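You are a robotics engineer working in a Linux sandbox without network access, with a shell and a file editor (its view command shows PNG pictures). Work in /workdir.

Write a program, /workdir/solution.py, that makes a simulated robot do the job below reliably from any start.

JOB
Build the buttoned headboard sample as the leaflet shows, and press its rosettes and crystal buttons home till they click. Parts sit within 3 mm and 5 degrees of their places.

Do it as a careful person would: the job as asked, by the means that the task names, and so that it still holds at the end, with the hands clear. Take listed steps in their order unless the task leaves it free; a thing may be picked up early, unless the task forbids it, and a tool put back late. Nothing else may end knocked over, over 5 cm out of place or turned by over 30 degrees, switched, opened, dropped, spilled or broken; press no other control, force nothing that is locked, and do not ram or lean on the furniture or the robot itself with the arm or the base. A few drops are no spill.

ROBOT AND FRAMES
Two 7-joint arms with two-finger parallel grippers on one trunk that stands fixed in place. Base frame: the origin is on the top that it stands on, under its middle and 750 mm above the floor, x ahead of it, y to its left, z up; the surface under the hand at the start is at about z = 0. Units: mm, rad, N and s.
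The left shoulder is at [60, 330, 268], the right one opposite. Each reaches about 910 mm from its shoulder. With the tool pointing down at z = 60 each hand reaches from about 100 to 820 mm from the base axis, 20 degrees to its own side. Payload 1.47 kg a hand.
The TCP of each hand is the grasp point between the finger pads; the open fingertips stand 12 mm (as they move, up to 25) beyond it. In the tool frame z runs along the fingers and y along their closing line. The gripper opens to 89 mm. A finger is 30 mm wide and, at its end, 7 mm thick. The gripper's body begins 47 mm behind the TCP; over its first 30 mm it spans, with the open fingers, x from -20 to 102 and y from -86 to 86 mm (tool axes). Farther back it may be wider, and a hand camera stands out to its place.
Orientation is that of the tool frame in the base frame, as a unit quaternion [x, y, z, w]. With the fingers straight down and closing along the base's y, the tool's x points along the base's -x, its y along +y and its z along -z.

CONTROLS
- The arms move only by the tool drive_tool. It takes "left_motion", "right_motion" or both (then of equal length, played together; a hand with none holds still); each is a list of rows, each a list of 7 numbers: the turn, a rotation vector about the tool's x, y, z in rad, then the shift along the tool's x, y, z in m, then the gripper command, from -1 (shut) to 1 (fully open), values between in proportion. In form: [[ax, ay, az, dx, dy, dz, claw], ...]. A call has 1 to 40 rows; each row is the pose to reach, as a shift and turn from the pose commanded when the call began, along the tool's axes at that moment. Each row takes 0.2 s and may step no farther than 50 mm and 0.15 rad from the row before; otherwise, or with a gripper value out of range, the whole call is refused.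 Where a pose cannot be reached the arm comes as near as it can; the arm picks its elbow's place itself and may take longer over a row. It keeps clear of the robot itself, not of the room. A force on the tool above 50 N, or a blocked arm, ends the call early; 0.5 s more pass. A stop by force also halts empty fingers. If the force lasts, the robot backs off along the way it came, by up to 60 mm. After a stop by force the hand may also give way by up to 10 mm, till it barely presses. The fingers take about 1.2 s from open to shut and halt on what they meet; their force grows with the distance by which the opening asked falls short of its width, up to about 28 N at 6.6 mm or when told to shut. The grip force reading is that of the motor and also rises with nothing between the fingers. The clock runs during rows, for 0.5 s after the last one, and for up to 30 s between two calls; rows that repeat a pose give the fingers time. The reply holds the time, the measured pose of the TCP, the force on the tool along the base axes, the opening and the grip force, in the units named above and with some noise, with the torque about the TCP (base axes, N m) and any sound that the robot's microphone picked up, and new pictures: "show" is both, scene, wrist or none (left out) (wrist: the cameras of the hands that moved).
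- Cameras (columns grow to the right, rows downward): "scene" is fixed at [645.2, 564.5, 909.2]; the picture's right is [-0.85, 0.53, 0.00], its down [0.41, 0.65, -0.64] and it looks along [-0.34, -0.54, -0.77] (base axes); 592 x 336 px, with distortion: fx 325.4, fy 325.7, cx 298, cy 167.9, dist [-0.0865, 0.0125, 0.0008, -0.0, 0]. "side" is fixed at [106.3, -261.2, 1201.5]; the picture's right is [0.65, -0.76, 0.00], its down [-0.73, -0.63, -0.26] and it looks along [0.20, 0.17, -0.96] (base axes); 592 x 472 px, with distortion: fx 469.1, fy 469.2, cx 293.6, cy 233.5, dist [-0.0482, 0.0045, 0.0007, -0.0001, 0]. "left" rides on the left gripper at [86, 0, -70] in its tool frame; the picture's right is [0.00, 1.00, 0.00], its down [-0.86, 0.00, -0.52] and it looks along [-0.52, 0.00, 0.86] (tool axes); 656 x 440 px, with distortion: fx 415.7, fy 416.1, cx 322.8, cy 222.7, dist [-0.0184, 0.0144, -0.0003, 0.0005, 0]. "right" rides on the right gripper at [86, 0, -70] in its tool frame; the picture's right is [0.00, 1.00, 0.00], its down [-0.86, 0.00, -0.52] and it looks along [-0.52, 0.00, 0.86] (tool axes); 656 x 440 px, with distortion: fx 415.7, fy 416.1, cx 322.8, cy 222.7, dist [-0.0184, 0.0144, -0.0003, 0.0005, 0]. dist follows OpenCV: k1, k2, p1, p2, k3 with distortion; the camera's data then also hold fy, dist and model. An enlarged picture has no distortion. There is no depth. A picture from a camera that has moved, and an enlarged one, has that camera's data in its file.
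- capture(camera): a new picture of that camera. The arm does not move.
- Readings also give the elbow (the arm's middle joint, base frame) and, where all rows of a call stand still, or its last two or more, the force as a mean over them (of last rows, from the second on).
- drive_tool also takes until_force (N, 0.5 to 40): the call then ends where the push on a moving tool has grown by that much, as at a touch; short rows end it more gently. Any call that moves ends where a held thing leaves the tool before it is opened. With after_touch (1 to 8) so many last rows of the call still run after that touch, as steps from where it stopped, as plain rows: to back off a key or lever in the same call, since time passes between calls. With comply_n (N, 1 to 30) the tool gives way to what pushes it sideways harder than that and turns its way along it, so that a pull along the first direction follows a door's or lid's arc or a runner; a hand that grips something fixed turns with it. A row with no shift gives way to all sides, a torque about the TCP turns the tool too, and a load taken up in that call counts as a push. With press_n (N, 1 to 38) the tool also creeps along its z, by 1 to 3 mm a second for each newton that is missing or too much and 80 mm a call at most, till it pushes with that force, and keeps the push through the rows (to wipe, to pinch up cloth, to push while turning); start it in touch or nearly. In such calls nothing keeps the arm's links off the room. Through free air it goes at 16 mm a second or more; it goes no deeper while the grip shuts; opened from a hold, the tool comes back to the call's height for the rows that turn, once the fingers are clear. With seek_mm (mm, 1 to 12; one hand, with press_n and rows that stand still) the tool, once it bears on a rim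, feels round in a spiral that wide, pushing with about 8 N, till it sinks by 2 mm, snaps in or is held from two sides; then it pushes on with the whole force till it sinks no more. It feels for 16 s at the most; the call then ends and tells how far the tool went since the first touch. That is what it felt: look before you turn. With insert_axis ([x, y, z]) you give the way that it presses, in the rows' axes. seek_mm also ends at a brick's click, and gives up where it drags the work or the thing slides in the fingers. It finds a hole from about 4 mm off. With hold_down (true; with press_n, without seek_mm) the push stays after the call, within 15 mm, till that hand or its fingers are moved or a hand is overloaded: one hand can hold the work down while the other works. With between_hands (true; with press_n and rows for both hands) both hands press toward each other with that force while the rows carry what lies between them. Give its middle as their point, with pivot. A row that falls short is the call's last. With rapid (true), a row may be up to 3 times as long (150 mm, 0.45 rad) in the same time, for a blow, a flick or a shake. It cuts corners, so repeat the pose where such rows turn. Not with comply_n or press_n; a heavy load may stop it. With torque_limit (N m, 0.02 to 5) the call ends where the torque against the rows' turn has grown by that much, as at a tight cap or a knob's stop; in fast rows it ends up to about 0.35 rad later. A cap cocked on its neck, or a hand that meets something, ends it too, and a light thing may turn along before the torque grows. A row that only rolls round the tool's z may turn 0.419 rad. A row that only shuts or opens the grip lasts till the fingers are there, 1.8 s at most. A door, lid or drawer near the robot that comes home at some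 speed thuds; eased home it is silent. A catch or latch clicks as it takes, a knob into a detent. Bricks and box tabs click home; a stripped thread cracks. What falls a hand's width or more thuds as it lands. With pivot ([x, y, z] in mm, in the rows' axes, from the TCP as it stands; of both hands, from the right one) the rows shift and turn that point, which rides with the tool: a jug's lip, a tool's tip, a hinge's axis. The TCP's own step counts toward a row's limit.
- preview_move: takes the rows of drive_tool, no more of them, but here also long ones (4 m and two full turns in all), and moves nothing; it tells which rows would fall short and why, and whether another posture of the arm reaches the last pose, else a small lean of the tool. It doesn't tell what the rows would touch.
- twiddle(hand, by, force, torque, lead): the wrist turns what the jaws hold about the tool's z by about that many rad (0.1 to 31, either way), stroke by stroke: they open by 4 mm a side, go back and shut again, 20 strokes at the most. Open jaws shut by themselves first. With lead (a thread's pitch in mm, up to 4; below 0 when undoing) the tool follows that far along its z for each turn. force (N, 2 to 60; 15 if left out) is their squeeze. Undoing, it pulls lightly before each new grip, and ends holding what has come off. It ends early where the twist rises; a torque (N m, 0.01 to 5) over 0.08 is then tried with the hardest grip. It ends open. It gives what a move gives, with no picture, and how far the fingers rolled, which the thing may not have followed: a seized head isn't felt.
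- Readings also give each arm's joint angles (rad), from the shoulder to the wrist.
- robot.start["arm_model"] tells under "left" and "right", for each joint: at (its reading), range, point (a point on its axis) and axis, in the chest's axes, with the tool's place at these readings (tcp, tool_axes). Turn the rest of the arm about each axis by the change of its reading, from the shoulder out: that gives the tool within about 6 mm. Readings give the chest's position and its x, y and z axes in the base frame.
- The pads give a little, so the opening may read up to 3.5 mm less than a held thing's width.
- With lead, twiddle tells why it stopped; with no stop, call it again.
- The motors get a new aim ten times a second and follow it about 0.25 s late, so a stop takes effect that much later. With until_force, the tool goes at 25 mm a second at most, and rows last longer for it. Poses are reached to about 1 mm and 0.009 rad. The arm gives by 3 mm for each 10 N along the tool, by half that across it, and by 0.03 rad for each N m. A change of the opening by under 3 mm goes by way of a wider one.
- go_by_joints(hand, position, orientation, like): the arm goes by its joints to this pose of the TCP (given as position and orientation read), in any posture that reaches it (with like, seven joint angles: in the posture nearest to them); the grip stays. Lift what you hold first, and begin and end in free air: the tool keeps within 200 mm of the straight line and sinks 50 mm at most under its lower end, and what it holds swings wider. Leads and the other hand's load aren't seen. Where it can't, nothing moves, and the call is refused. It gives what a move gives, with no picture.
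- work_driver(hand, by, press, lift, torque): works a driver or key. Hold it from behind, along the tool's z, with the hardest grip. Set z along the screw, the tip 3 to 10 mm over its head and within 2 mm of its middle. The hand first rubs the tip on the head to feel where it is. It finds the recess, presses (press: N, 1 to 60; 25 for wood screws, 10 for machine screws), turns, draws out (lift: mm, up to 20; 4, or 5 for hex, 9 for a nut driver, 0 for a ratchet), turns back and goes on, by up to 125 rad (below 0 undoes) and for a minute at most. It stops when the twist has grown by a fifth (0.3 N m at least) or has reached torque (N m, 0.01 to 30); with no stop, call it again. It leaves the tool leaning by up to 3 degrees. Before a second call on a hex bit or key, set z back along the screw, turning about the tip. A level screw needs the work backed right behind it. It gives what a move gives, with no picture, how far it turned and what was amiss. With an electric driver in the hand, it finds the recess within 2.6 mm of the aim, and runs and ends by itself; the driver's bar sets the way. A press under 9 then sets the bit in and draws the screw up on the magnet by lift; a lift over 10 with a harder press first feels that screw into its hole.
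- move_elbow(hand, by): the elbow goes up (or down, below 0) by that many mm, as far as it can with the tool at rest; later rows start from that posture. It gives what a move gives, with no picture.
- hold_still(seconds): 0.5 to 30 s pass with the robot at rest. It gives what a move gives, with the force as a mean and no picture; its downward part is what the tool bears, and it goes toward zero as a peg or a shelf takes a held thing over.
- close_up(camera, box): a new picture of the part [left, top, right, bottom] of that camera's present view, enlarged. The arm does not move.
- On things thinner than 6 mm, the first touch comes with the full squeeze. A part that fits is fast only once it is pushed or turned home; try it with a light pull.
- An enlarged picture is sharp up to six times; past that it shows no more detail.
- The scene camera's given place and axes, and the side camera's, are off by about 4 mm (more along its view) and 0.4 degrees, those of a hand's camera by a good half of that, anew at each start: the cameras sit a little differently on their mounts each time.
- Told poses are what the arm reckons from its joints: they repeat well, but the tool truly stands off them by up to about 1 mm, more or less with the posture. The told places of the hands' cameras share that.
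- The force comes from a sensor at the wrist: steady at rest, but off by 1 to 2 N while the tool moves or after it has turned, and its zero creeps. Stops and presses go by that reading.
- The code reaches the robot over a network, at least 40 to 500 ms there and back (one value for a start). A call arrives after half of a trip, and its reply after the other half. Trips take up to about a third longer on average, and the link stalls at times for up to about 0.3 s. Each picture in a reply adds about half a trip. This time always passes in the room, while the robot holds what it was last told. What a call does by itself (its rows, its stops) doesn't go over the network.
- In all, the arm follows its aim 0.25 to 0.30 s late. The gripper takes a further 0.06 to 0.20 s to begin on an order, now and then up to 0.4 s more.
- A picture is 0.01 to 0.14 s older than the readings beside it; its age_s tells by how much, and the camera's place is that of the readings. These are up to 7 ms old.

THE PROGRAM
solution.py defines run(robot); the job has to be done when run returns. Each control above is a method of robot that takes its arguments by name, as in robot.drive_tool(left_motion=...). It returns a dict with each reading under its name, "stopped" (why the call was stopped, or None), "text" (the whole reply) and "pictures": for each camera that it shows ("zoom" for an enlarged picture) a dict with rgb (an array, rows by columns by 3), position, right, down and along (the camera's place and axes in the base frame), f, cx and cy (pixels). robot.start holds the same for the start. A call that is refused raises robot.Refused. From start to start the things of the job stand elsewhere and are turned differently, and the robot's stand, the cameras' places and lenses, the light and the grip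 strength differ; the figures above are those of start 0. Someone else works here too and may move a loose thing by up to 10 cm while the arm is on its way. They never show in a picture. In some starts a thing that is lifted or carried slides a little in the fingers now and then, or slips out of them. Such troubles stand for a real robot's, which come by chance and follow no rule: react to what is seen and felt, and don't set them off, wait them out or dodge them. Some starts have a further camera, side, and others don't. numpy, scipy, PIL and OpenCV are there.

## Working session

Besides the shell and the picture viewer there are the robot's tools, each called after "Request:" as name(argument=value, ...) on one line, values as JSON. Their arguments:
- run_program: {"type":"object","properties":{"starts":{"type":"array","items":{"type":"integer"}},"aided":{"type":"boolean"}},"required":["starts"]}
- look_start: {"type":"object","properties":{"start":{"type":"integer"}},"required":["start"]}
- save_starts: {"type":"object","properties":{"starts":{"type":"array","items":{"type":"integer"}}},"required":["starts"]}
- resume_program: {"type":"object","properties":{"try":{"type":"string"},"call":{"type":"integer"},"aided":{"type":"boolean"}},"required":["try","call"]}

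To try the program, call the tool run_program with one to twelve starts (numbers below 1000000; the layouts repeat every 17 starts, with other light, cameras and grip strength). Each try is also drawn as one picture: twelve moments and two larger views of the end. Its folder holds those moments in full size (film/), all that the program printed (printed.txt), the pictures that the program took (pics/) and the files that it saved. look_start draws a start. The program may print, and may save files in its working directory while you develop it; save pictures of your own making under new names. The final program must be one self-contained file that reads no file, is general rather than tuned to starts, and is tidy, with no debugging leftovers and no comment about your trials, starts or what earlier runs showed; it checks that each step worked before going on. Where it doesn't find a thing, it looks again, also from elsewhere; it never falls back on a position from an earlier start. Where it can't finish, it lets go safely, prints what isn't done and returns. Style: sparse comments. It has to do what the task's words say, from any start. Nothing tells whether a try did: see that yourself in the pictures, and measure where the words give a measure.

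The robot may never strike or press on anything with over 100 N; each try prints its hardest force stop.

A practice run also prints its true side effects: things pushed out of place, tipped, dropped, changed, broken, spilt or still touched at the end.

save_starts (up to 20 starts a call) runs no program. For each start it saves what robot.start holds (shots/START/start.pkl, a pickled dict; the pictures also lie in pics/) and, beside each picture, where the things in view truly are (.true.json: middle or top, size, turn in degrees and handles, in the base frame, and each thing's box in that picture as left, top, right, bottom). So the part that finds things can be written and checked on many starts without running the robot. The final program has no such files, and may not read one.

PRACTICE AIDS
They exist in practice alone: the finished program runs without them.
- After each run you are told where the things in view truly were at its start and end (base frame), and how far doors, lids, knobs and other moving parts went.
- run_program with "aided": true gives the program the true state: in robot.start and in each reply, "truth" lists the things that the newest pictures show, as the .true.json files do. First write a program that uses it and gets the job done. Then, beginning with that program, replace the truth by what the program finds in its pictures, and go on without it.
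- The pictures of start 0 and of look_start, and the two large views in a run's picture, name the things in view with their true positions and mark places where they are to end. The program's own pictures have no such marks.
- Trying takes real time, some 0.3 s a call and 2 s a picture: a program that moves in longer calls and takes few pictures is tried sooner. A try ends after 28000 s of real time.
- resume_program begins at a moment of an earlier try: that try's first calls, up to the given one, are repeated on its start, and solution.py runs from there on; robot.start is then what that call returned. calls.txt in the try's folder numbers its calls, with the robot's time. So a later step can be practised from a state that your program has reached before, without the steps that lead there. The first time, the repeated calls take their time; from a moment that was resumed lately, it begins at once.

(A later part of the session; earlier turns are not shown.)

```bash
cd /workdir; cat dev/src/h_plan.py dev/src/c_hand_shape.py
```

```text
# ---------------------------------------------------------------- choosing grasps

TRAVEL_HEIGHT, STEEPEST, STAND_OFF = 160.0, 1.2, pose((0, 0, -90))
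BITES = {'stile': (15, 8.5), 'rail': (15, 8.5), 'rosette': (14, 9), 'pink pad': (15,), 'teal pad': (15,), 'button': (5.5,)}
# Where a fallen part can be held (height along its axis, width), and the leans that it can be laid down with (lean, cost).
HOLDS = {'button': ((BUTTON_HEAD, 30), (10, 6)), 'rosette': ((7, 28),)}
RESTS = {'button': ((0, 0.5), (1.24, 0), (1.4, 0.3), (1.57, 3), (2.57, 9)),
         'rosette': ((0, 0), (0.4, 0.3), (1.35, 5.5), (1.55, 5), (PI, 14))}
# How high the fingers must stay at a seat, and how far over it a part begins to go in.
SURFACE = {'stile': BOARD_TOP, 'rail': BOARD_TOP, 'rosette': FRAME_TOP, 'pink pad': FRAME_TOP, 'teal pad': PAD_TOP - 2,
           'button': PAD_TOP}
ENTRY = {'stile': 29, 'rail': 20, 'rosette': 11, 'pink pad': 18, 'teal pad': 23, 'button': 33}


@dataclass
class Plan:
    """How a hand takes a part; `grip` is the part's pose in the tool's axes."""
    hand: object
    part: Part
    grip: np.ndarray
    width: int
    opening: float
    posture: np.ndarray
    cost: float


def clear_of_robot(T):
    """The pose, moved up and away from the nearest of the robot's columns till the hand has room to swing."""
    column = min(ROBOT[:3], key=lambda part: apart(part.T, T)).T
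    for _ in range(8):
        if apart(column, T) > 300 or COLUMNS.hand_gap(T, 44) > 16:
            break
        T = pose((*10 * (T - column)[:2, 3] / apart(column, T), 6)) @ T
    return T


def way_out(T):
    """From a grasp: up, back along the fingers, and on to the height of travel."""
    lifted = raised(T, 30)
    backed = lifted @ pose((0, 0, -50))
    return [T, lifted, backed, clear_of_robot(raised(backed, max(0, TRAVEL_HEIGHT - backed[2, 3])))]


def slant(T):
    return np.arccos(np.clip(-T[2, 2], -1, 1))


def lowest_finger(T, *openings):
    return min(apply(T, finger_points(round(opening)))[:, 2].min() for opening in openings)


def plain_grips(part):
    """Ways to hold a part from its upper side, as (awkwardness, the tool's pose in the part's axes, width)."""
    _, width, height = np.round(part.shape.size)
    frame = pose((0, 0, height / 2)) @ rolled(-part.upper_side * PI / 2)
    width, height = (height, width) if part.upper_side % 2 else (width, height)
    spins, shifts, tilts, rolls = (0, PI), np.arange(-45, 46, 15), np.arange(-3, 4) * 0.15, (0,)
    if part.kind in ROUND:
        spins, shifts = np.arctan2(part.T[2, 1], part.T[2, 0]) + np.arange(24) * PI / 12, (0,)
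    elif part.studied:
        shifts, rolls = [shift for shift in range(-75, 76, 15) if abs(shift) < part.shape.size[0] / 2 - 20], (0, -0.2, 0.2)
    if part.kind == 'button':
        shifts, tilts = (0, -7, 7), np.arange(-4, 5) * 0.15
    for spin, tilt, roll, shift, bite in product(spins, tilts, rolls, shifts, BITES[part.kind]):
        R = rolled(roll)[:3, :3] @ downward(spin, tilt)
        if part.kind == 'button':
            tip = np.array([0, 0, BUTTON_HEAD - height / 2]) + R @ (shift, 0, bite + abs(tilt) * 2)
        else:
            tip = np.array([shift, 0, height / 2 - bite + FINGER_HALF * abs(np.sin(tilt))])
        tool = frame @ pose(tip - fingertip(width) * R[:, 2], R)
        if slant(part.T @ tool) < 1.0 and lowest_finger(part.T @ tool, width) > 1.5:
            off = abs(abs(shift) - 30 * bool(part.upper_side)) / (12 if part.kind == 'button' else 30)
            yield 4 * abs(tilt) + 15 * abs(roll) + 1.5 * slant(part.T @ tool) + off + (BITES[part.kind][0] - bite) / 6, tool, width


def fallen_grips(part):
    """The same for a round part on its side or its head."""
    across, floor = np.arctan2(part.T[2, 1], part.T[2, 0]), min(part.lowest, 1) if part.lowest < 5 else part.lowest - 3
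    for spin, tilt, (height, width) in product(across + np.arange(24) * PI / 12, np.arange(-21, 21) * 0.15, HOLDS[part.kind]):
        R, on_stem = downward(spin, tilt), width < 10
        T = part.T @ pose(R=R)
        if slant(T) > STEEPEST or abs(T[2, 1]) > 0.55 or on_stem and abs(tilt) < 1.2:
            continue
        bite = 6 + 6 * np.cos(tilt) ** 3 if on_stem else 5.5
        for shift in (0, -3, 3, -6, 6, -9, 9):
            tool = pose((0, 0, height) + R @ (shift, 0, bite - fingertip(width)), R)
            if lowest_finger(part.T @ tool, width, width + 16) > max(floor, 0) + 1.5:
                yield 1.7 * slant(T) ** 2 + 2 * abs(T[2, 1]) + abs(shift) / 9 + 0.5 * on_stem, tool, width
                break


def centred(kind, grip):
    """The grip once the closing fingers have squared the part up between them."""
    middle = Part(kind, grip).middle
    face = grip[1, :3] * (1, 1, 0) if kind in ROUND else np.round(grip[1, :3])
    turn = Rotation.from_rotvec(np.cross(grip[:3, :3] @ face / np.linalg.norm(face), (0, 1, 0))).as_matrix()
    return pose(middle * (1, 0, 1), turn) @ pose(-middle) @ grip


def cramped(gap):
    return np.inf if gap < 1.2 else 3 * max(0.0, 1 - gap / 9) ** 2


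def pick_room(obstacles, part, grip, width):
    """The cost of the lack of room for this grasp, and the opening to come in with."""
    way = way_out(part.T @ inv(grip))
    options = [(cramped(obstacles.hand_gap(way[0], width + more)) + cost, width + more) for more, cost in ((16, 0), (11, 0.3), (6, 1))]
    cost, opening = min(options)
    if np.isfinite(cost):
        steps = [raised(way[0], 15), way[1], way[2], way[3]]
        cost = max(cost, cramped(min(obstacles.hand_gap(T, opening) for T in steps)))
        cost += cramped(8 + min(obstacles.gap(apply(T @ grip, part.shape.cloud)) for T in steps[1:]))
    return cost, opening


def put_choice(arm, like, obstacles, grip, width, goals, limit=np.inf):
    """The cheapest of the goals (cost, pose) for a part held like this: (cost, pose, posture)."""
    best = (np.inf, None, None)
    for cost, goal in sorted(goals, key=lambda goal: goal[0]):
        if cost < min(best[0] - 0.3, limit):
            way = way_out(goal @ inv(grip))
            posture, strain = arm.best_posture(way[-1], way[0], like)
            if strain < 6 and cost + strain < best[0]:
                cost += strain + cramped(min(obstacles.hand_gap(T, width + 10) for T in way))
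                best = min(best, (cost, goal, posture), key=lambda option: option[0])
    return best


def best_plan(hands, part, pick_obstacles, put_obstacles, goals, barred):
    """The cheapest way to bring the part to one of the poses that goals(grip, width) offers, or None."""
    best, fallen = None, part.kind in ROUND and part.lean > 0.6
    for awkward, tool, width in sorted((fallen_grips if fallen else plain_grips)(part), key=lambda way: way[0]):
        T, grip = part.T @ tool, inv(tool)
        offered = goals(grip, width) if awkward < (best.cost if best else 24) else []
        for hand in hands if offered else ():
            limit = best.cost - 0.1 if best else 24
            failed = [np.linalg.norm(turn_between(T, U)) for other, U in barred if other is hand and apart(T, U) < 25]
            if min(failed, default=PI) < 0.35:
                continue
            posture, strain = hand.arm.best_posture(way_out(T)[-1], T)
            cost = awkward + strain + 0.3 * hand.parked + hand.effort(part.middle) / 2 + 1.2 * len(failed)
            if strain > 6 or cost + min(goal[0] for goal in offered) > limit:
                continue
            room, opening = pick_room(pick_obstacles, part, grip, width)
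            cost += room + put_choice(hand.arm, posture, put_obstacles, grip, width, offered, limit - cost - room)[0]
            if cost < limit:
                best = Plan(hand, part, grip, width, opening, posture, cost)
    return best


def best_sweep(hands, part, obstacles):
    """A straight push with shut fingertips that brings a hemmed-in part into the open: (hand, start, way, posture)."""
    cloud, ground, options = apply(raised(part.T, 2), part.shape.cloud), np.array([*part.middle[:2], part.lowest]), []
    headings, girdle = np.arange(180) * PI / 90, turned((28, 5), (42, 5))
    if part.kind not in ROUND:
        headings = yaw_of(part.T) + np.add.outer((0, PI), (0, -0.05, 0.05, -0.15, 0.15)).ravel()
        girdle = np.vstack([slab(length, part.shape.size[1] + more, 5) for length, more in product((0, 40, 80, 120), (20, 48))])
    for heading, length in product(headings, range(40, 201, 20)):
        way = length * rz(heading)[:, 0]
        hemmed = obstacles.distances(apply(flat(*ground + way, yaw_of(part.T)), girdle), slice(None)).min(0) < 1
        options.append((10 * hemmed.mean() + length / 100 + max(0, unit(way) @ part.T[:3, 2]), heading, way))
    heights = [z for z in (5, 11, 18) if z < np.ptp(cloud[:, 2]) - 5]
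    for _, heading, way in sorted(options, key=lambda option: option[0]):
        steps, behind = np.linspace(0, 1, 15)[:, None] * way, ((cloud - ground) @ unit(way)).min() - 18
        if any(obstacles.gap(cloud + step) < min(obstacles.gap(cloud), 0) - 1.5 for step in steps):
            continue
        for z, turn, aside in product(heights, (-PI / 2, PI / 2, 0, PI), (0, -3, 3, -6, 6)):
            start = pose(ground + rz(heading) @ (behind, aside, z + fingertip(0)), downward(heading + turn))
            if all(obstacles.hand_gap(T, 0) > 2 for T in [pose(step) @ start for step in steps] + way_out(start)):
                for hand in sorted(hands, key=lambda hand: hand.effort(ground)):
                    posture, strain = hand.arm.best_posture(way_out(start)[3], pose(way) @ start)
                    if strain < 3:
                        return hand, start, way, posture


def meetings(giver, taker, obstacles):
    """Where a hand can offer a bar or pad so that the other gets it by its top: (pose, posture, the taker's plan)."""
    load, options = giver.load, []
    _, width, height = np.round(load.shape.size)
    along = inv(load.T)[0, 3]
    shifts = [shift for shift in (along - 65, along + 65) if abs(shift) < max(70, abs(along))]
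    grips = [inv(pose((shift, 0, height - 15 + fingertip(width)), downward(spin))) for shift, spin in product(shifts, (0, PI))]
    for x, y, z, yaw, roll in product((300, 380), (-70, 0, 70), (240, 320), np.arange(12) * PI / 6, np.arange(-4, 5) * PI / 8):
        part = Part(load.kind, flat(x, y, z, yaw) @ rolled(roll))
        offer = part.T @ inv(load.T)
        inward = (offer[1, 2] + part.T[1, 2]) * taker.side
        if offer[2, 2] > 0.2 or inward < 0.8 or obstacles.gap(apply(offer, giver.points)) < 35:
            continue
        posture, strain = giver.arm.best_posture(offer, like=giver.joints, slack=2)
        for grip in grips if strain < 4 else ():
            T = part.T @ inv(grip)
            own, more = taker.arm.best_posture(T @ STAND_OFF, T, EASY_WRIST, 2)
            if more < 4 and obstacles.hand_gap(T @ STAND_OFF, 89) > 25:
                options.append((offer, posture, Plan(taker, part, grip, width, width + 26, own, strain + more - inward)))
    return sorted(options, key=lambda option: option[2].cost)


def release_height(kind, T, width):
    """How high over its seat a part is let go, if the tool is at T with the part home."""
    return max(SURFACE[kind] + 1 - lowest_finger(T, width), 2.5 if kind in ROUND else -1)


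def seat_goals(board, seat):
    """A seat's poses that look alike; those are cheap in which the camera hangs over the board's inside."""
    poses = [board.T @ seat.T @ flat(0, 0, 0, spin) for spin in (np.arange(12) * PI / 6 if seat.kind in ROUND else (0, PI))]
    inward = board.T[:2, 3] - poses[0][:2, 3]

    def goals(grip, width):
        release = release_height(seat.kind, poses[0] @ inv(grip), width)
        if slant(inv(grip)) > 0.8 or abs(inv(grip)[0, 3]) > 58 or release > ENTRY[seat.kind] - 3:
            return []
        if seat.kind not in ROUND:
            return [(0.0, T) for T in poses]
        return [(0.7 * abs(0.3 + (T @ inv(grip))[:2, 0] @ inward / 160) + 1.2 * max(0, release - 8), T) for T in poses]
    return goals


def rest_goals(hands, obstacles, kind, spots):
    """Poses on free spots of the table in which a part can be laid down, to be taken anew."""
    length, width, _ = SHAPES[kind].size
    ground, places = slab(length + 40, width + 60, 5, 30), {}
    for lean, cost in RESTS.get(kind, ((0, 0),)):
        options = []
        for (x, y), yaw in product(spots, np.arange(12) * PI / 6):
            again = pose((x, y, 30), downward(yaw, -min(lean, 1.05) * (lean > 0.6)))
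            room = min(obstacles.gap(apply(flat(x, y, 0, yaw), lattice(zip(ground.min(0), ground.max(0)), 20))),
                       obstacles.hand_gap(raised(again, 10), 44))
            if room > 3:
                strains = sorted(min(hand.arm.best_posture(way_out(again)[-1], again)[1], 6) for hand in hands)
                options.append((cost + cramped(room / 2) + strains[0] + 0.15 * strains[1], flat(x, y, 0, yaw)))
        places[lean] = sorted(options, key=lambda option: option[0])[:30]

    def goals(grip, held):
        offered = []
        for lean, side in product(places, (-1, 1)):
            if kind in ROUND:
                lying = Part(kind, pose(R=ry(lean) @ rz(side * PI / 2 - np.arctan2(grip[1, 1], grip[1, 0]))))
            else:
                lying = Part(kind, flat(0, 0, 0, PI * (side > 0)) @ rolled(Part(kind, pose(R=downward(0)) @ grip).upper_side * PI / 2))
            lying = lying.moved((0, 0, lying.middle[2] - lying.lowest))
            drop = max(0, 1.5 - lowest_finger(lying.T @ inv(grip), held))
            T = raised(lying.T, drop) @ inv(grip)
            if drop < 11 and slant(T) < STEEPEST and apply(T, body_points(44))[:, 2].min() > 10:
                offered += [(cost + 0.15 * drop + 1.5 * slant(T) ** 2, place @ T @ grip) for cost, place in places[lean]]
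        return offered
    return goals


# ---------------------------------------------------------------- the hand's shape, and room for it

MOUNT = pose((85.7, 0, -70.26), square_up([(0, 1, 0), (-0.856, 0, -0.517), (-0.517, 0, 0.856)]))
FULL_OPENING, FINGER_HALF = 89.0, 15.5


def fingertip(opening):
    """How far the fingertips stand beyond the TCP; they swing on links 55 mm long."""
    return np.sqrt(55.0 ** 2 - (opening / 2 - 9.0) ** 2) - 30.0


def finger_blocks(opening, layers=((FINGER_HALF, 7.5, 0, 50), (9, 15, 9, 55))):
    tip = fingertip(opening)
    return [((-half, half), (side * opening / 2, side * (opening / 2 + thick)), (tip - top, tip - low))
            for side in (-1, 1) for half, thick, low, top in layers]


@lru_cache(None)
def finger_points(opening):
    return np.vstack([lattice(block, 8) for block in finger_blocks(opening)])


@lru_cache(None)
def body_points(opening):
    blocks = finger_blocks(opening, ((17, 26, 46, 70),)) + [
        ((-20, 20), (-60, 60), (-77, -47)), ((-36, 36), (-52, 52), (-150, -77)), ((62, 103), (-23, 23), (-100, -59))]
    return np.vstack([lattice(block, 24) for block in blocks] + [turned((45, -130), (58, -170), (58, -230), (58, -290))[::2]])


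class Obstacles:
    def __init__(self, parts):
        solids = [(inv(part.T @ pose(middle)), half, radius) for part in parts for middle, half, radius in part.shape.bounds]
        self.into, self.half, self.radius = (np.array(column) for column in zip(*solids))

    def distances(self, points, which):
        into, radius = self.into[which], self.radius[which, None]
        out = np.abs(points @ into[:, :3, :3].transpose(0, 2, 1) + into[:, None, :3, 3]) - self.half[which, None]
        x, y, z = out[..., 0] + radius, out[..., 1] + radius, out[..., 2]
        side = np.hypot(np.maximum(x, 0), np.maximum(y, 0)) + np.minimum(np.maximum(x, y), 0) - radius
        return np.hypot(np.maximum(side, 0), np.maximum(z, 0)) + np.minimum(np.maximum(side, z), 0)

    def gap(self, points):
        """How near the points come to any obstacle; 40 mm counts as far."""
        middle = points.mean(0)
        near = self.distances(middle[None], slice(None))[:, 0] < np.linalg.norm(points - middle, axis=1).max() + 40
        return self.distances(points, near).min(initial=40.0)

    def hand_gap(self, T, opening):
        """Room for the hand at T; its body needs more of it than the fingers do."""
        body = apply(T, body_points(opening))
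        return min(self.gap(apply(T, finger_points(opening))), self.gap(body) - 3, body[:, 2].min() - 8)


def lowered(part, obstacles):
    """The part, brought straight down on what lies under it."""
    while min(part.lowest, obstacles.gap(apply(part.T, part.shape.cloud))) > 3:
        part = part.moved(part.middle - (0, 0, 3))
    return part


COLUMNS = Obstacles(ROBOT)
```

```bash
cd /workdir; cat dev/src/b_parts.py dev/src/i_hand.py
```

```text
# ---------------------------------------------------------------- the parts

@dataclass
class Shape:
    """A thing in its own axes (origin under its middle, x along it): convex solids, rims (x, y, z, radius) and creases."""
    solids: tuple = ()
    rims: tuple = ()
    creases: tuple = ()

    @cached_property
    def points(self):
        return np.vstack(self.solids)

    @cached_property
    def size(self):
        return np.ptp(self.points, axis=0)

    @cached_property
    def bounds(self):
        """For each solid its box's middle, half size and the radius of its upright edges."""
        halves = [np.ptp(solid, axis=0) / 2 for solid in self.solids]
        return [(solid.min(0) + half, half, half[0] * (len(solid) >= 48)) for solid, half in zip(self.solids, halves)]

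    @cached_property
    def cloud(self):
        cuts = [lattice(zip(middle - half, middle + half), 12) for middle, half, radius in self.bounds if not radius]
        return np.vstack(cuts or [self.points[::2]])


def round_crease(r, z, facing):
    """Points on a circular edge, its directions there, and which way (outward, upward) the surface faces."""
    points = ring(r, z, n=24 if r < 8 else 48)
    return np.stack([points, points * (1, 1, 0) @ rz(PI / 2).T / r, ring(*facing, n=len(points))])


def crystal_cut(girdle, star, table, apex):
    """The same for the edges between a crystal's facets."""
    a, b, c = ring(*girdle, n=12), ring(*star, n=24)[1::2], ring(*table, n=12)
    before = np.roll(b, 1, 0)
    edges = [(a, np.roll(a, 1, 0), 3), (a, b, 3), (a, before, 3), (b, before, 4), (c, b, 1), (c, before, 1),
             (c, np.roll(c, 1, 0), 2), (c, (0, 0, apex), 1)]
    marks = [(p + (q - p) * (k + 0.7) / (n + 0.4), q - p) for p, q, n in edges for k in range(n)]
    points, along = (np.vstack(column) for column in zip(*marks))
    return np.stack([points, unit(along), unit(points - (0, 0, 28))])


BOARD_TOP, FRAME_TOP, DOWEL_TOP, PAD_TOP, PAD_DIMPLE, BUTTON_HEAD = 18.0, 36.0, 47.0, 43.0, 19.3, 40.25
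DOWELS = list(product((-99.0, 99.0), (-129.0, 129.0)))
SOCKETS = list(product((38.0, -38.0), (-84.75, -28.25, 28.25, 84.75)))
PAD = Shape((np.vstack([slab(163, 56, 0), slab(161, 56, 15.2), slab(161, 53, 17.5), slab(156, 41, 22.5), slab(146, 32, 25)]),),
            ((-38, 0, PAD_DIMPLE, 4.65), (38, 0, PAD_DIMPLE, 4.65)))
BUTTON = (turned((7.5, 31), (15, 37), (15, 43.5), (10.3, 47.4), (4.9, 49.6)), turned((2.9, 0), (2.9, 31)))
SHAPES = {
    'board': Shape((slab(230, 290, 1, BOARD_TOP),), tuple((x, y, BOARD_TOP, 3.5) for x, y in SOCKETS)),
    'dowel': Shape((turned((4, BOARD_TOP), (4, DOWEL_TOP - 3), (2.5, DOWEL_TOP)),)),
    'stile': Shape((slab(230, 32, 0, 9), slab(166, 32, 9, 18)), ((-99, 0, 9, 5), (99, 0, 9, 5))),
    'rail': Shape((slab(290, 32, 9, 18), slab(226, 32, 0, 9)), ((-129, 0, 18, 5), (129, 0, 18, 5))),
    'rosette': Shape((turned((14, 0), (14, 12.5), (13.6, 14), (11, 14.8), (2, 18)),),
                     ((0, 0, 14, 13.6), (0, 0, 14.8, 11), (0, 0, 13.6, 9)),
                     (round_crease(14, 0, (0.7, -0.7)), round_crease(4.3, 0, (0, -1)))),
    'pink pad': PAD,
    'teal pad': PAD,
    'button': Shape(BUTTON, ((0, 0, 43.5, 15), (0, 0, 43.5, 13.8))),
    'crystal': Shape(BUTTON, ((0, 0, 43.5, 15),),
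                     (crystal_cut((14.3, 43.3), (10.5, 47.4), (5, 49.6), 50.2), round_crease(15, 37, (0.9, -0.43)),
                      round_crease(2.9, 0, (0, -1)))),
    'holder': Shape((slab(350, 40, 1, 26.5),), tuple((44 * i - 154, 0, 26.5, 4) for i in range(8))),
    'leaflet': Shape((box((0, 3), (-210, 210), (0, 310)),)),
    'arm base': Shape((turned((66, 0), (66, 330)), box((-125, -40), (-16, 16), (20, 60)))),
    'mast foot': Shape((turned((46, 0), (46, 102)), box((-130, 71), (-26, 26), (102, 122)))),
    'mast': Shape((turned((24, 0), (24, 700)),)),
    'wall': Shape((box((0, 300), (-2000, 2000), (-100, 1500)),)),
}
BARS, ROUND = ('stile', 'rail'), ('rosette', 'button')


@dataclass(eq=False)
class Part:
    kind: str
    T: np.ndarray
    score: float = 0.0
    studied: bool = False

    @property
    def shape(self):
        return SHAPES[self.kind]

    @property
    def middle(self):
        return apply(self.T, (0, 0, BUTTON_HEAD if self.shape.solids is BUTTON else self.shape.size[2] / 2))

    @property
    def lean(self):
        return np.arccos(np.clip(self.T[2, 2], -1, 1))

    @property
    def upper_side(self):
        """Which of a long part's sides is up, in quarter turns from its top."""
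        return 0 if self.kind in ROUND else round(np.arctan2(*self.T[2, 1:3]) * 2 / PI)

    @property
    def lowest(self):
        return apply(self.T, self.shape.points)[:, 2].min()

    def moved(self, middle, turn=np.eye(3)):
        return Part(self.kind, pose(middle, turn) @ pose(-self.middle) @ self.T, self.score, self.studied)


# Where each part belongs in the board's axes, in the leaflet's order.
SEATS = ([Part('stile', flat(0, y, BOARD_TOP)) for y in (129, -129)]
         + [Part('rail', flat(x, 0, BOARD_TOP, PI / 2)) for x in (99, -99)]
         + [Part('rosette', flat(x, y, FRAME_TOP)) for x, y in DOWELS]
         + [Part('pink pad', flat(0, y, BOARD_TOP)) for y in (84.75, -84.75)]
         + [Part('teal pad', flat(0, y, BOARD_TOP)) for y in (28.25, -28.25)]
         + [Part('button', flat(x, y, 6)) for x, y in SOCKETS])
ROBOT = [Part('arm base', flat(60, 330)), Part('arm base', flat(60, -330)), Part('mast foot', flat(0, 0)),
         Part('mast', pose((0, 0, 120), ry(-0.33)))]


# ---------------------------------------------------------------- moving a hand

class Setback(Exception):
    """A step went otherwise than it should; `lost` is a part that has to be looked for, where it last was."""

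    def __init__(self, text, lost=None):
        super().__init__(text)
        self.lost = lost


class Hand:
    """One arm and its gripper; `load` is the part that it holds, in the tool's axes, and `width` how thick it is there."""

    def __init__(self, robot, name, sounds):
        self.robot, self.name, self.sounds = robot, name, sounds
        self.arm = Arm(robot.start['arm_model'][name], robot.start['chest position'])
        self.side = np.sign(self.arm.shoulder[1])
        self.offset = np.eye(4)
        self.claw, self.load, self.width, self.parked = 1.0, None, 0, False
        self.read(robot.start)

    def read(self, reply):
        def get(key):
            return np.array(reply[f'{self.name}_{key}'], float)

        self.T = pose(get('position'), Rotation.from_quat(get('orientation')).as_matrix())
        self.joints, self.force, self.opening = get('joint angles'), get('ft_force'), float(get('opening'))
        self.stopped = reply.get('stopped')
        self.torque = get('ft_torque') * 1000  #dbg
        self.sounds += [sound for sound in ('pop', 'snap') if sound in str(reply.get('heard', ''))]
        if self.load and self.opening < max(self.width - 6, 0.3 * self.width):
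            lost, self.load = self.held, None
            raise Setback(f'the {lost.kind} slipped out', lost)

    @property
    def held(self):
        return Part(self.load.kind, self.T @ self.load.T)

    @property
    def points(self):
        """Points all over the hand and its load, in the tool's axes."""
        load = [apply(self.load.T, self.load.shape.cloud)] if self.load else []
        return np.vstack([finger_points(round(self.opening))[::5], body_points(round(self.opening))] + load)

    def rows(self, poses, step):
        rows, last = [], self.T
        for T in poses:
            shift, turn = T[:3, 3] - last[:3, 3], turn_between(last, T)
            count = int(max(np.linalg.norm(shift) / step, np.linalg.norm(turn) / 0.1)) + 1
            for share in np.arange(1, count + 1) / count:
                row = inv(self.T) @ pose(last[:3, 3] + share * shift, last[:3, :3] @ Rotation.from_rotvec(share * turn).as_matrix())
                rows.append([*Rotation.from_matrix(row[:3, :3]).as_rotvec().tolist(), *(row[:3, 3] / 1000).tolist(), self.claw])
            last = T
        return rows

    def move(self, *poses, step=30.0, **options):
        """Goes straight from pose to pose; tells whether it was stopped."""
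        rows = self.rows(poses, step)
        self.parked = False
        self.read(self.robot.drive_tool(**{f'{self.name}_motion': rows[:40]}, **options))
        if len(rows) > 40 and not self.stopped:
            return self.move(poses[-1], step=step, **options)
        return bool(self.stopped)

    def reaches(self, *poses):
        reply = self.robot.preview_move(**{f'{self.name}_motion': self.rows(poses, 30)[:40]})
        'every row is in reach' in reply['text'] or trace('preview', reply['text'][:300])  #dbg
        return 'every row is in reach' in reply['text']

    def settle(self, T, within=0.5):
        for _ in range(4):
            if apart(self.T, T) < within and np.linalg.norm(turn_between(self.T, T)) < 0.008 * within:
                return
            self.move(pose(self.T[:3, 3] + 0.8 * (T[:3, 3] - self.T[:3, 3]), T[:3, :3]))

    def open_to(self, opening):
        claw = float(np.clip(2 * opening / FULL_OPENING - 1, -1, 1))
        if claw != self.claw:
            self.claw = claw
            self.move(self.T)

    def release(self):
        self.load = None
        self.open_to(self.width + 10)
        self.move(raised(self.T, 20), step=5)
        self.move(raised(self.T, 60))

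    def lay_down(self):
        """Goes straight down till the load rests on what is there, and lets go."""
        drop = min(self.held.lowest + 1.5, lowest_finger(self.T, self.width) - 1.5)
        self.move(raised(self.T, -drop), step=max(2, drop / 35), until_force=4)
        self.release()

    def look(self):
        picture = self.robot.capture(camera=self.name)['pictures'][self.name]
        return View(picture, self.offset, self.opening)

    def free_way(self, obstacles, start, end):
        """Whether the hand and its load stay clear while the joints turn evenly from one posture to the other."""
        count = int(np.abs(end - start).max() / 0.1) + 3
        _, _, axes, places = self.arm.joints_at(np.linspace(start, end, count))
        if places[:, 2].min() < min(places[0, 2], places[-1, 2]) - 40:
            return False
        for things, margin in ((obstacles, 25), (COLUMNS, 15)):
            gaps = [things.gap(apply(pose(p, R), self.points)) for p, R in zip(places, axes)]
            if min(gaps) < min(gaps[0] - 3, gaps[-1] - 3, margin):
                return False
        return True

    def swing(self, T, posture):
        try:
            reply = self.robot.go_by_joints(hand=self.name, position=T[:3, 3].tolist(), like=posture.tolist(),
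                                            orientation=Rotation.from_matrix(T[:3, :3]).as_quat().tolist())
        except self.robot.Refused as refusal:
            self.refusals = getattr(self, 'refusals', 0) + 1; self.refusals < 30 and trace('refused', self.T[:3, 3], self.joints, T[:3, 3], posture)  #dbg
            return False
        self.parked = False
        self.read(reply)
        return not self.stopped

    def travel(self, obstacles, T, posture):
        """Goes to T by the joints, over a stop on the way if need be; tells whether it got there."""
        if self.free_way(obstacles, self.joints, posture) and self.swing(T, posture):
            return True
        middle = (self.joints + posture) / 2
        _, _, axes, place = (value[0] for value in self.arm.joints_at(middle[None]))
        halfway = [pose((*place[:2] + (ahead, 0), height), axes) for ahead, height in product((0, 90), (240, 320))]
        stops = [(U, self.arm.best_posture(U, like=posture)[0]) for U in halfway] + [stop[1:] for stop in self.lookouts]
        stops = [(U, q) for U, q in stops if q is not None and (not self.load or q[5] * self.joints[5] > 0)]
        for U, between in sorted(stops, key=lambda stop: np.abs(stop[1] - middle).sum())[:40]:
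            if min(things.gap(apply(U, self.points)) for things in (obstacles, COLUMNS)) < 30:
                continue
            if self.free_way(obstacles, self.joints, between) and self.free_way(obstacles, between, posture):
                trace('via', U[:3, 3])  #dbg
                if self.swing(U, between):
                    return self.swing(T, posture)
        return False

    def lower(self, floor):
        """Lowers the load till the tool is at this height, giving way to chamfers; stops where it lands on a flat."""
        self.read(self.robot.hold_still(seconds=0.5))
        rest = self.force
        while self.T[2, 3] > floor + 0.7 and self.move(raised(self.T, floor - self.T[2, 3]), step=1.2, until_force=4):
            touch, push = self.T[2, 3], np.zeros(3)
            for _ in range(12):
                give = 0.6 * push[:2] / max(1, np.linalg.norm(push[:2]) / 1.4)
                self.move(*[flat(*give, -0.9) @ self.T] * 3)
                push = self.force - rest
                trace('      step %.1f' % (self.T[2, 3] - floor), self.T[:2, 3], push)  #dbg
                if push[2] > 5.5 or self.T[2, 3] < floor + 0.7:
                    return
                if self.T[2, 3] < touch - 2 and push[2] < 1.5:
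                    break
            else:
                return

    def bed(self, floor, outward):
        """Pushes a bar home that is on its dowels, bearing outward on them so that the laps clear each other."""
        for out, along in ((2, 0), (1.5, 1.2), (1, -2.4), (1.5, 1.2), (-3, 0)):
            lifted = raised(self.T, 2.5)
            aside = pose(out * outward + along * np.cross(outward, (0, 0, 1))) @ lifted
            self.move(lifted, aside, raised(aside, floor - aside[2, 3]), step=1, until_force=12)
            trace('   bed %.1f' % (self.T[2, 3] - floor), self.T[:2, 3] - lifted[:2, 3], self.force, self.stopped)  #dbg
            if self.T[2, 3] < floor + 2.5:
                return True
        return False

    def effort(self, p):
        """How hard a place is to work at: far from this arm's shoulder, or near the other's."""
        own, other = (np.linalg.norm(p[:2] - self.arm.shoulder[:2] * (1, side)) for side in (1, -1))
        return (max(0, own - 580) / 90) ** 2 + (max(0, 290 - other) / 60) ** 2

    def station(self, bearing, distance, turn, height=300.0):
        """A pose given from the shoulder, with angles counted away from the other arm."""
        bearing, turn = self.side * np.radians([bearing, turn])
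        return pose((*self.arm.shoulder[:2] + distance * np.array([np.cos(bearing), np.sin(bearing)]), height), downward(bearing + turn))

    @cached_property
    def lookouts(self):
        """Easy places high over the table, as (strain, pose, posture)."""
        poses = [self.station(*place) for place in product(range(-75, 106, 15), (300, 380, 460), range(30, 360, 30))]
        stops = [(*self.arm.best_posture(T), T) for T in poses if T[0, 3] < 520]
        return [(strain, T, posture) for posture, strain, T in stops if strain < 1]
```

```bash
cd /workdir; grep -n "missed" runs/025_start22/trace.txt | head -5; N=$(grep -n "missed" runs/025_start22/trace.txt | head -1 | cut -d: -f1); sed -n "$((N-25)),$((N+25))p" runs/025_start22/trace.txt | cut -c1-220; ls runs/025_start22; cat runs/025_start22/printed.txt | head -20
```

```text
119:rosette: the fingers missed the rosette
132:rosette: the fingers missed the rosette
145:rosette: the fingers missed the rosette
158:rosette: the fingers missed the rosette
171:rosette: the fingers missed the rosette
[285]    fingers 0.64
[285] in hand rosette (array([ 0. ,  0.3, -0.1]), array([-0. ,  6.2,  0. ]))
[285] track [ 0.7  0.5 -0. ] [-3.1  1.6  3.2] share 0.80 n 302
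[292] insert rosette off [ 0.3 -0.2] height 2.5 release 2.5 False
[299] HEARD snap
[299] press height 0.4 True ['snap']
[301] pick left rosette [221.3 301.6   9. ] cost 2.1 tilt 0.30 lean 0.00 28.0 44.0 [ 0.2 -0.7  0.   2.8 -0.   1.3 -0.1]
[304] locate rosette [221.5 301.5   9. ] moved [ 0.2 -0.1  0. ] score 0.71 alike 0.97 True
[307] locate rosette [220.9 301.3   9. ] moved [-0.6 -0.2  0. ] score 0.72 alike 1.00 True
[309] at grasp [0.2 0.1 0.4]
[313] FORCED DROP rosette [476.1 101.5 232.8] f 0.56
[314] HEARD thud
rosette: the rosette slipped out
[315] SETBACK
[324] survey 4
[324] board again [-0.5  0.5  0. ] share 0.68
[324] suspects rosette [(array([486.1,  98.4,  27. ]), 0.75), (array([384.1, 101.4,  27. ]), 0.5), (array([543.1, -33.6,   9. ]), 0.46), (array([ 384.1, -102.6,   27. ]), 0.45)]
[333]    round [485.1 100.4  27.4] lean 0 match 0.274 share 0.72
[333]    round [485.1 100.4  27.3] lean 14 match 0.254 share 0.53
[333]    round [485.1 100.5  27.4] lean 16 match 0.257 share 0.56
[333] study rosette [483.1  98.4  27. ] 0.69 -> [485.1 100.4  27.4] lean 0.01 low 18.3 score 0.68 True 4
[333] pick left rosette [485.1 100.4  27.4] cost 3.7 tilt 0.45 lean 0.00 28.0 44.0 [ 0.8  0.4 -0.1  1.8 -0.4  1.3 -0.8]
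[336] locate rosette [485.  100.6  27.4] moved [-0.1  0.2  0. ] score 0.70 alike 0.97 True
[339] locate rosette [484.6 100.1  27.4] moved [-0.4 -0.5  0. ] score 0.74 alike 0.94 True
[342] at grasp [-0.5  0.1 -0.6]
rosette: the fingers missed the rosette
[344] SETBACK
[356] survey 4
[356] board again [-0.4 -1.  -0. ] share 0.69
[356] suspects rosette [(array([487.6, 100.1,  27. ]), 0.75), (array([547.6,  25.1,   9. ]), 0.48), (array([547.6, -16.9,   9. ]), 0.45), (array([538.6, -94.9,   9. ]), 0.42)]
[365]    round [484.6 101.4  27.7] lean 3 match 0.267 share 0.74
[365]    round [484.4 101.5  27.7] lean 14 match 0.247 share 0.55
[365]    round [484.6 101.4  27.6] lean 14 match 0.248 share 0.69
[365] study rosette [481.6 100.1  27. ] 0.66 -> [484.6 101.4  27.7] lean 0.00 low 18.6 score 0.70 True 4
[365] pick right rosette [484.6 101.4  27.7] cost 3.7 tilt 0.45 lean 0.00 28.0 44.0 [ 0.8  0.3 -0.1  2.   0.6  0.7 -1.3]
[368] locate rosette [484.4 100.9  27.7] moved [-0.2 -0.6  0. ] score 0.85 alike 0.95 True
[371] locate rosette [484.6 101.1  27.7] moved [0.1 0.2 0. ] score 0.81 alike 1.00 True
[372] at grasp [-0.2 -0.1  0.3]
rosette: the fingers missed the rosette
[374] SETBACK
[384] survey 4
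[384] board again [0.4 0.9 0. ] share 0.68
[384] suspects rosette [(array([487.6, 101.1,  27. ]), 0.76), (array([538.6,  26.1,  27. ]), 0.47), (array([535.6, -12.9,  27. ]), 0.47), (array([532.6, -48.9,  27. ]), 0.44)]
[393]    round [486.3 102.   27.1] lean 3 match 0.259 share 0.67
[393]    round [486.1 101.9  27.3] lean 16 match 0.242 share 0.53
[393]    round [486.3 102.1  27.2] lean 16 match 0.246 share 0.55
[393] study rosette [484.6 101.1  27. ] 0.69 -> [486.3 102.   27.1] lean 0.00 low 18.1 score 0.62 True 4
[393] pick left rosette [486.3 102.   27.1] cost 5.2 tilt 0.45 lean 0.00 28.0 44.0 [ 0.6  0.4  0.1  1.7 -0.4  1.4  2.5]
[396] locate rosette [486.5 102.2  27.1] moved [0.3 0.2 0. ] score 0.77 alike 0.98 True
[399] locate rosette [486.6 102.   27.1] moved [ 0.1 -0.2  0. ] score 0.77 alike 1.00 True
[400] at grasp [-0.3 -0.  -0.4]
calls.txt
film
film.png
log.pkl
pics
printed.txt
solution.py
trace.txt
```

```bash
cd /workdir; cat dev/debug.py; cat dev/x_slip.py; cat dev/lg.py; cat dev/brief.sh
```

```text
# ---- dev only
import pickle, sys
np.set_printoptions(precision=1, suppress=True, linewidth=200)
_state = {'calls': 0, 'clock': 0}
_fits = []
_out = open('trace.txt', 'w'); _print = print
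def print(*a):
    _print(*a, file=_out); _out.flush()
def trace(*a):
    print(f"[{_state['calls']}]", *a)
class _Spy:
    def __init__(s, r): s.r = r; s.start = r.start; s.Refused = r.Refused
    def __getattr__(s, n):
        def f(**kw):
            o = getattr(s.r, n)(**kw); _state['calls'] += 1; _state['reply'] = o
            if o.get('heard'): trace('HEARD', o['heard'])
            st = o.get('stopped')
            if st and 'seek_mm' not in kw and ('until_force' not in kw or 'as much as was asked' not in st): trace('STOPPED', n, st[:200])
            return o
        return f
_look = Hand.look
def _looked(hand):
    v = _look(hand); v.id = _state['calls']; o = _state['reply']; p = dict(o['pictures'][hand.name])
    p['rgb'] = cv2.imencode('.jpg', p['rgb'][..., ::-1], [cv2.IMWRITE_JPEG_QUALITY, 97, cv2.IMWRITE_JPEG_SAMPLING_FACTOR, cv2.IMWRITE_JPEG_SAMPLING_FACTOR_444])[1]
    _views[v.id] = (hand.name, p, hand.opening, o.get('truth')); _offsets[hand.name] = hand.offset
    return v
_views, _offsets = {}, {}
Hand.look = _looked
_fit = fit
def fit(views, parts, span, others=(), frame=None, search=True):
    out = _fit(views, parts, span, others, frame, search)
    who = sys._getframe(1).f_code.co_name
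    if who not in ('confirm', 'find_leaflet', 'calibrate', 'find_board'):
        _fits.append((_state['calls'], who, [v.id for v in views], [(p.kind, p.T.copy()) for p in parts], span, [(p.kind, p.T.copy()) for p in others], frame, out))
    return out
_run = run
def run(robot):
    import time; t0 = time.process_time()
    try:
        _run(_Spy(robot)); print('cpu %.0f' % (time.process_time() - t0))
    finally:
        pickle.dump((_views, _offsets, _fits), open('log.pkl', 'wb'))


import os
_start = int(os.getcwd().split('start')[-1]); _rng = np.random.default_rng(_start)
_P = {'stile': 0.2, 'rail': 0.2, 'rosette': 0.3, 'pink pad': 0.2, 'teal pad': 0.2, 'button': 0.35}; _left = [6 * (_start >= 17)]
_pick, _swing = Job.pick, Hand.swing
def _picked(job, plan):
    _pick(job, plan)
    plan.hand.doomed = _left[0] > 0 and not plan.part.studied and _rng.random() < _P[plan.part.kind]
def _swung(hand, T, posture):
    if hand.load and getattr(hand, 'doomed', 0):
        hand.doomed = False; _left[0] -= 1; f = _rng.choice([0, _rng.random(), _rng.random(), 1])
        q = hand.joints + f * (posture - hand.joints); _, _, R, p = (v[0] for v in hand.arm.joints_at(q[None]))
        d = unit(T[:3, 3] - hand.T[:3, 3]) * 25 * (0 < f < 1)
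        if f: _swing(hand, pose(p, R), q)
        rows = hand.rows([pose(d) @ hand.T], 10)
        for r in rows: r[6] = min(1, 2 * (hand.width + 12) / 89 - 1)
        trace('FORCED DROP', hand.load.kind, hand.T[:3, 3], 'f %.2f' % f)
        load, hand.load = hand.load, None
        hand.read(hand.robot.drive_tool(**{hand.name + '_motion': rows + rows[-1:] * 3}))
        hand.load = load; hand.move(hand.T)
        trace('NOT DROPPED')
    return _swing(hand, T, posture)
Job.pick, Hand.swing = _picked, _swung
"""lg.py RUN call [call...] [-k zoom] [-full]: overlays of the logged fits"""
from data import *
import sol
class Log:
    def __init__(s,run):
        s.raw,s.off,s.fits=pickle.load(open(f'/workdir/runs/{run}/log.pkl','rb')); s.cache={}
    def view(s,i):
        if i not in s.cache:
            h,p,o,t=s.raw[i]; p=dict(p); p['rgb']=cv2.imdecode(p['rgb'],1)[...,::-1].copy(); v=View(p,s.off[h],o); v.truth=t; v.id=i; v.hand=h
            if len(s.cache)>40: s.cache.clear()
            s.cache[i]=v
        return s.cache[i]
    def cases(s,who=None,kind=None,calls=None):
        for c,w,ids,parts,span,others,frame,out in s.fits:
            if (who and w not in who) or (kind and kind not in parts[0][0]) or (calls and c not in calls): continue
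            P=[Part(k,T) for k,T in parts]; O=[next((p for p in P if p.kind==k and np.allclose(p.T,T)),None) or Part(k,T) for k,T in others]
            yield c,w,[s.view(i) for i in ids],P,span,O,frame,out
if __name__=='__main__':
    L=Log(sys.argv[1]); calls=[int(a) for a in sys.argv[2:] if a.isdigit()]; ims=[]; lab=[]; full='-full' in sys.argv
    for c in calls:
        cs=list(L.cases(calls=[c]))
        if not cs: ims.append(L.view(c).rgb[...,::-1]); lab.append(c)
        for c,w,V,P,span,O,frame,(D,q,n) in cs:
            if w=='track' and '-track' not in sys.argv: continue
            M={p:Part(p.kind,D@p.T) for p in P}
            ims.append(overlay(V[-1],list(M.values()),[M.get(o,o) for o in O],k=2 if full else 4,crop=not full)); lab.append(f'{c} {w} {q:.2f}')
    n=len(ims); cols=min(n,2 if full or n==4 else 3); w=750 if full else 480
    sheet(ims,cols,w,int(w*.68) if full else w,lab)
#!/bin/bash
# brief.sh RUNPREFIX : the unusual lines of each try
for d in $(ls -dv /workdir/runs/$1_start*); do echo "== $(basename $d)"
grep -E -v '^\[[0-9]+\] +(found .*True|survey|calibrated|board \[|locate.*True|at grasp|in hand|track|inspect|pick|via|HEARD snap|SETBACK|insert .*False|press .*snap|step |bed |follow|fingers|round|long)' $d/trace.txt | cut -c1-${2:-190} | head -${3:-24}; done
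```

```bash
cd /workdir; sed -n '338,346p;370,376p' runs/025_start22/calls.txt | cut -c1-300; ls runs/025_start22/pics | head -30; cd dev; python lg.py 025_start22 339 371 399 -full
```

```text
338 642.0 s drive_tool
339 642.0 s capture
340 643.0 s drive_tool
341 643.7 s drive_tool
342 646.7 s drive_tool
343 648.1 s drive_tool
344 649.9 s drive_tool
345 654.7 s drive_tool
346 656.6 s drive_tool
370 718.6 s drive_tool
371 718.6 s capture
372 722.0 s drive_tool
373 723.7 s drive_tool
374 725.9 s drive_tool
375 730.7 s drive_tool
376 733.9 s go_by_joints
000_left.json
000_left.png
000_right.json
000_right.png
000_scene.json
000_scene.png
000_side.json
000_side.png
006_left.json
006_left.png
009_left.json
009_left.png
011_left.json
011_left.png
014_left.json
014_left.png
019_right.json
019_right.png
022_right.json
022_right.png
026_left.json
026_left.png
029_left.json
029_left.png
031_left.json
031_left.png
035_right.json
035_right.png
038_right.json
038_right.png
```

View /workdir/dev/m.png

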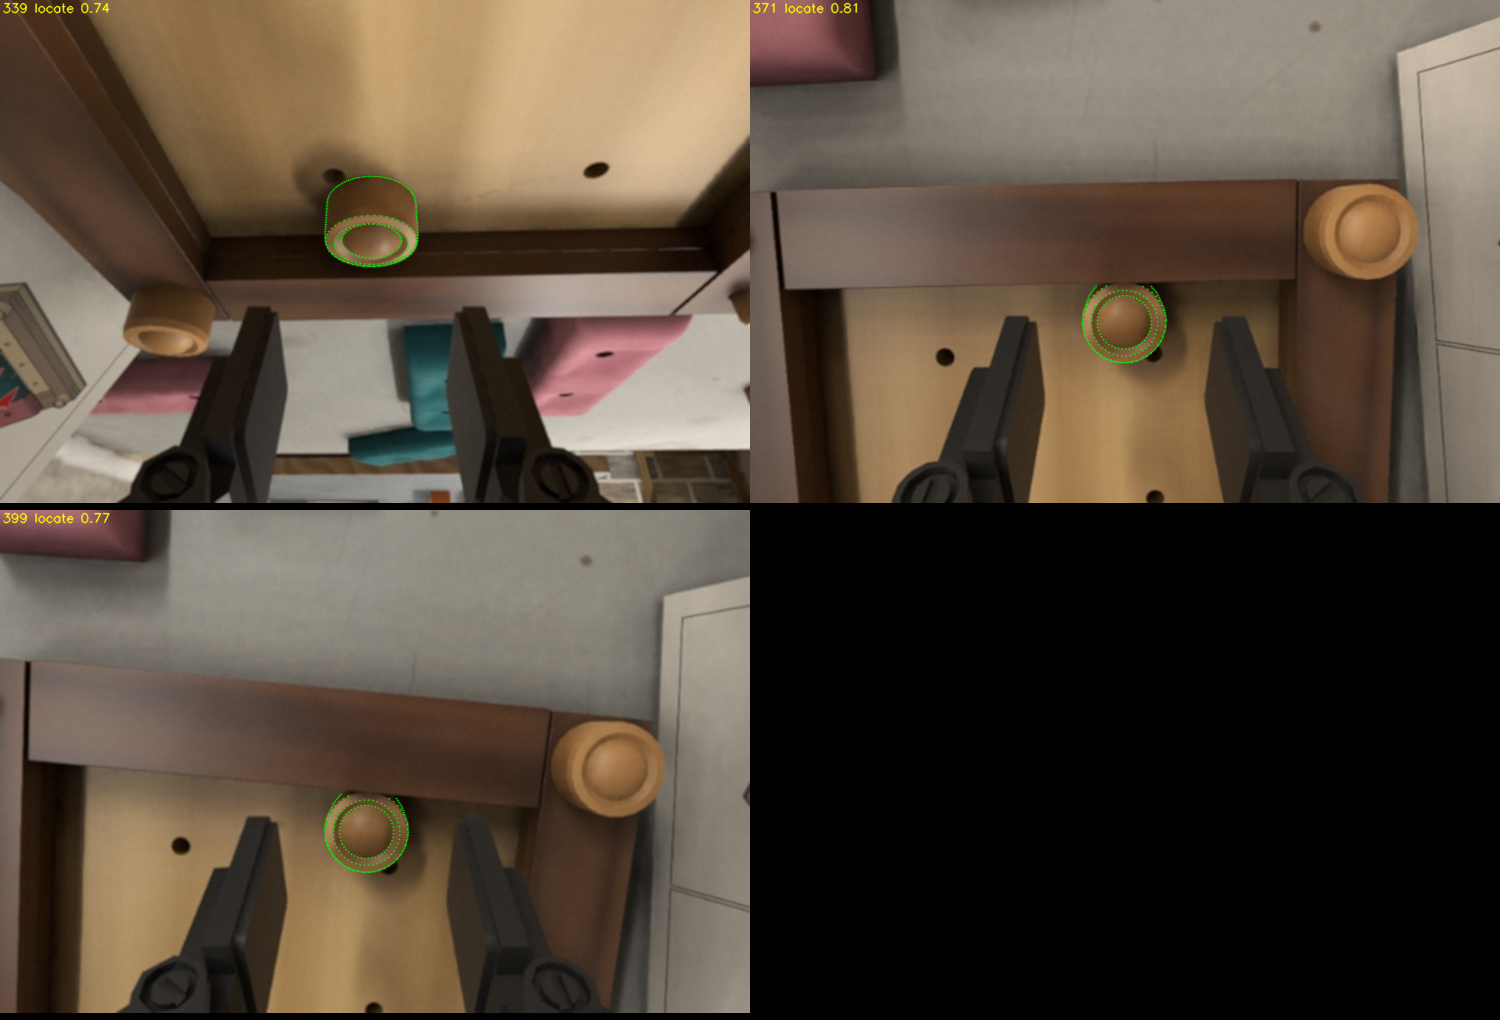

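```bash
cd /workdir; tail -60 runs/025_start31/trace.txt | cut -c1-230
```

```text
[1072] study button [352.3 127.   25.2] 0.21 -> [334.4 115.6  45.2] lean 0.50 low 8.5 score 0.34 True 4
[1080]    round [274.6 205.9  35. ] lean 145 match 0.023 share 0.09
[1080]    round [285.9 203.8  41.9] lean 151 match 0.022 share 0.11
[1080]    round [290.1 251.8  14.6] lean 57 match 0.011 share 0.06
[1080] study button [299.3 233.   15.3] 0.53 -> [285.9 203.8  41.9] lean 2.62 low 30.5 score 0.04 False 4
[1125] survey 21
[1125] board again [ 0.3 -0.2  0. ] share 0.57
[1125] suspects button [(array([ 71. , 246.4,  52.2]), 0.64), (array([ 698. , -119.6,   40.2]), 0.63), (array([ 764. , -113.6,   52.2]), 0.6), (array([725. , -86.6,  10.2]), 0.6)]
[1128] via [158.4  37.1 300. ]
[1131] via [179.1 114.3 300. ]
[1132] refused [179.3 113.8 300. ] [ 1.3 -0.1 -0.   1.9 -0.   1.3 -0.5] [201.  246.4 182.2] [ 1.4  0.5 -0.1  1.6  0.   1.1  1.3]
[1134] via [179.1 114.3 300. ]
[1135] refused [179.3 113.9 300.2] [ 1.3 -0.1 -0.   1.9 -0.   1.3 -0.5] [140.3 206.4 182.2] [ 1.5  0.3 -0.   1.8  0.   1.   1.9]
[1135] refused [179.3 113.9 300.2] [ 1.3 -0.1 -0.   1.9 -0.   1.3 -0.5] [201.  246.4 252.2] [ 1.4  0.4 -0.1  1.4  0.   1.3  1.3]
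[1135] via [192.4 182.6 320. ]
[1136] refused [192.2 182.5 320. ] [ 1.2  0.2  0.1  1.6 -0.   1.4  0.4] [201.  246.4 252.2] [ 1.4  0.4 -0.1  1.4  0.   1.3  1.3]
[1138]    round [ 60.4 265.5  23. ] lean 118 match 0.107 share 0.29
[1138]    round [ 66.  267.6  30.8] lean 84 match 0.081 share 0.26
[1138]    round [ 81.4 272.5  23.3] lean 101 match 0.086 share 0.25
[1138] study button [ 71.  246.4  52.2] 0.64 -> [ 60.4 265.5  23. ] lean 2.01 low 8.1 score 0.24 True 4
[1140] via [ 504.3 -210.9  300. ]
[1147]    round [675.2 -96.7  24.8] lean 67 match 0.082 share 0.45
[1147]    round [678.6 -97.5  21. ] lean 42 match 0.069 share 0.48
[1147]    round [680.5 -96.5  35.2] lean 118 match 0.066 share 0.45
[1147] study button [ 698.  -119.6   40.2] 0.63 -> [675.2 -96.7  24.8] lean 1.12 low 4.8 score 0.32 False 4
[1149] via [ 504.3 -210.9  300. ]
[1154] via [ 458.4 -100.   300. ]
[1157]    round [ 739.  -120.9   41.3] lean 42 match 0.066 share 0.45
[1157]    round [ 735.5 -121.3   46.2] lean 58 match 0.066 share 0.44
[1157]    round [ 735.8 -123.1   47.7] lean 56 match 0.059 share 0.43
[1157] study button [743.  -98.6  25.2] 0.43 -> [ 739.  -120.9   41.3] lean 0.71 low 8.8 score 0.29 False 4
[1202] survey 21
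[1202] board again [ 0. -0.  0.] share 0.57
[1202] suspects button [(array([725. , -86.6,  10.2]), 0.59), (array([  -7. , -362.6,   10.2]), 0.55), (array([ 47. , -29.6,  52.2]), 0.52), (array([ 62. , -11.6,  25.2]), 0.49)]
[1205] via [ 504.3 -210.9  300. ]
[1210] via [ 602.8 -119.4  240. ]
[1213]    round [699.9 -81.9   8.9] lean 57 match 0.080 share 0.48
[1213]    round [701.  -80.9   8.6] lean 60 match 0.082 share 0.49
[1213]    round [688.7 -82.5   3.2] lean 48 match 0.076 share 0.47
[1213] study button [707.  -98.6  25.2] 0.55 -> [701.  -80.9   8.6] lean 1.04 low -14.2 score 0.35 True 4
[1215] via [  60. -630.  300.]
[1219] via [  60. -630.  300.]
[1221] via [ -38.4 -697.1  300. ]
[1226] refused [  -7.3 -492.7  140.8] [-2.7 -0.5  0.6  2.7 -2.8 -0.9  2.3] [ -87.  -362.6  140.2] [-2.2 -0.6 -0.5  2.8  2.8 -0.9 -2.4]
[1226] via [ -17.6 -619.8  300. ]
[1229]    round [  -6.2 -340.9   32.2] lean 38 match 0.099 share 0.44
[1229]    round [  12.8 -373.6   17.6] lean 129 match 0.102 share 0.27
[1229]    round [  -3.7 -343.    28.1] lean 64 match 0.089 share 0.22
[1229] study button [ -16.  -356.6   10.2] 0.37 -> [  -6.2 -340.9   32.2] lean 0.66 low -1.4 score 0.35 True 4
[1229] refused [ -87.4 -362.5  140.2] [-2.1 -0.6 -0.6  2.8  2.8 -0.9 -2.3] [ 77.  -29.6 182.2] [ 1.5 -0.5 -0.   2.7 -0.   1.   1.5]
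[1229] via [ 401.6 -600.   320. ]
[1232] via [108.9 -83.8 240. ]
[1235] via [104.6 -96.9 240. ]
[1240]    round [ 46.2 -10.7   6.5] lean 72 match 0.094 share 0.30
[1240]    round [ 45.2 -14.9   2.3] lean 91 match 0.093 share 0.36
[1240]    round [ 48.8 -16.6  -3.2] lean 103 match 0.095 share 0.32
[1240] study button [ 50.  -23.6  25.2] 0.43 -> [ 45.2 -14.9   2.3] lean 1.60 low -12.8 score 0.27 True 4
Stopped: no further button is to be found.
Not seated: 1 x button
cpu 555
```

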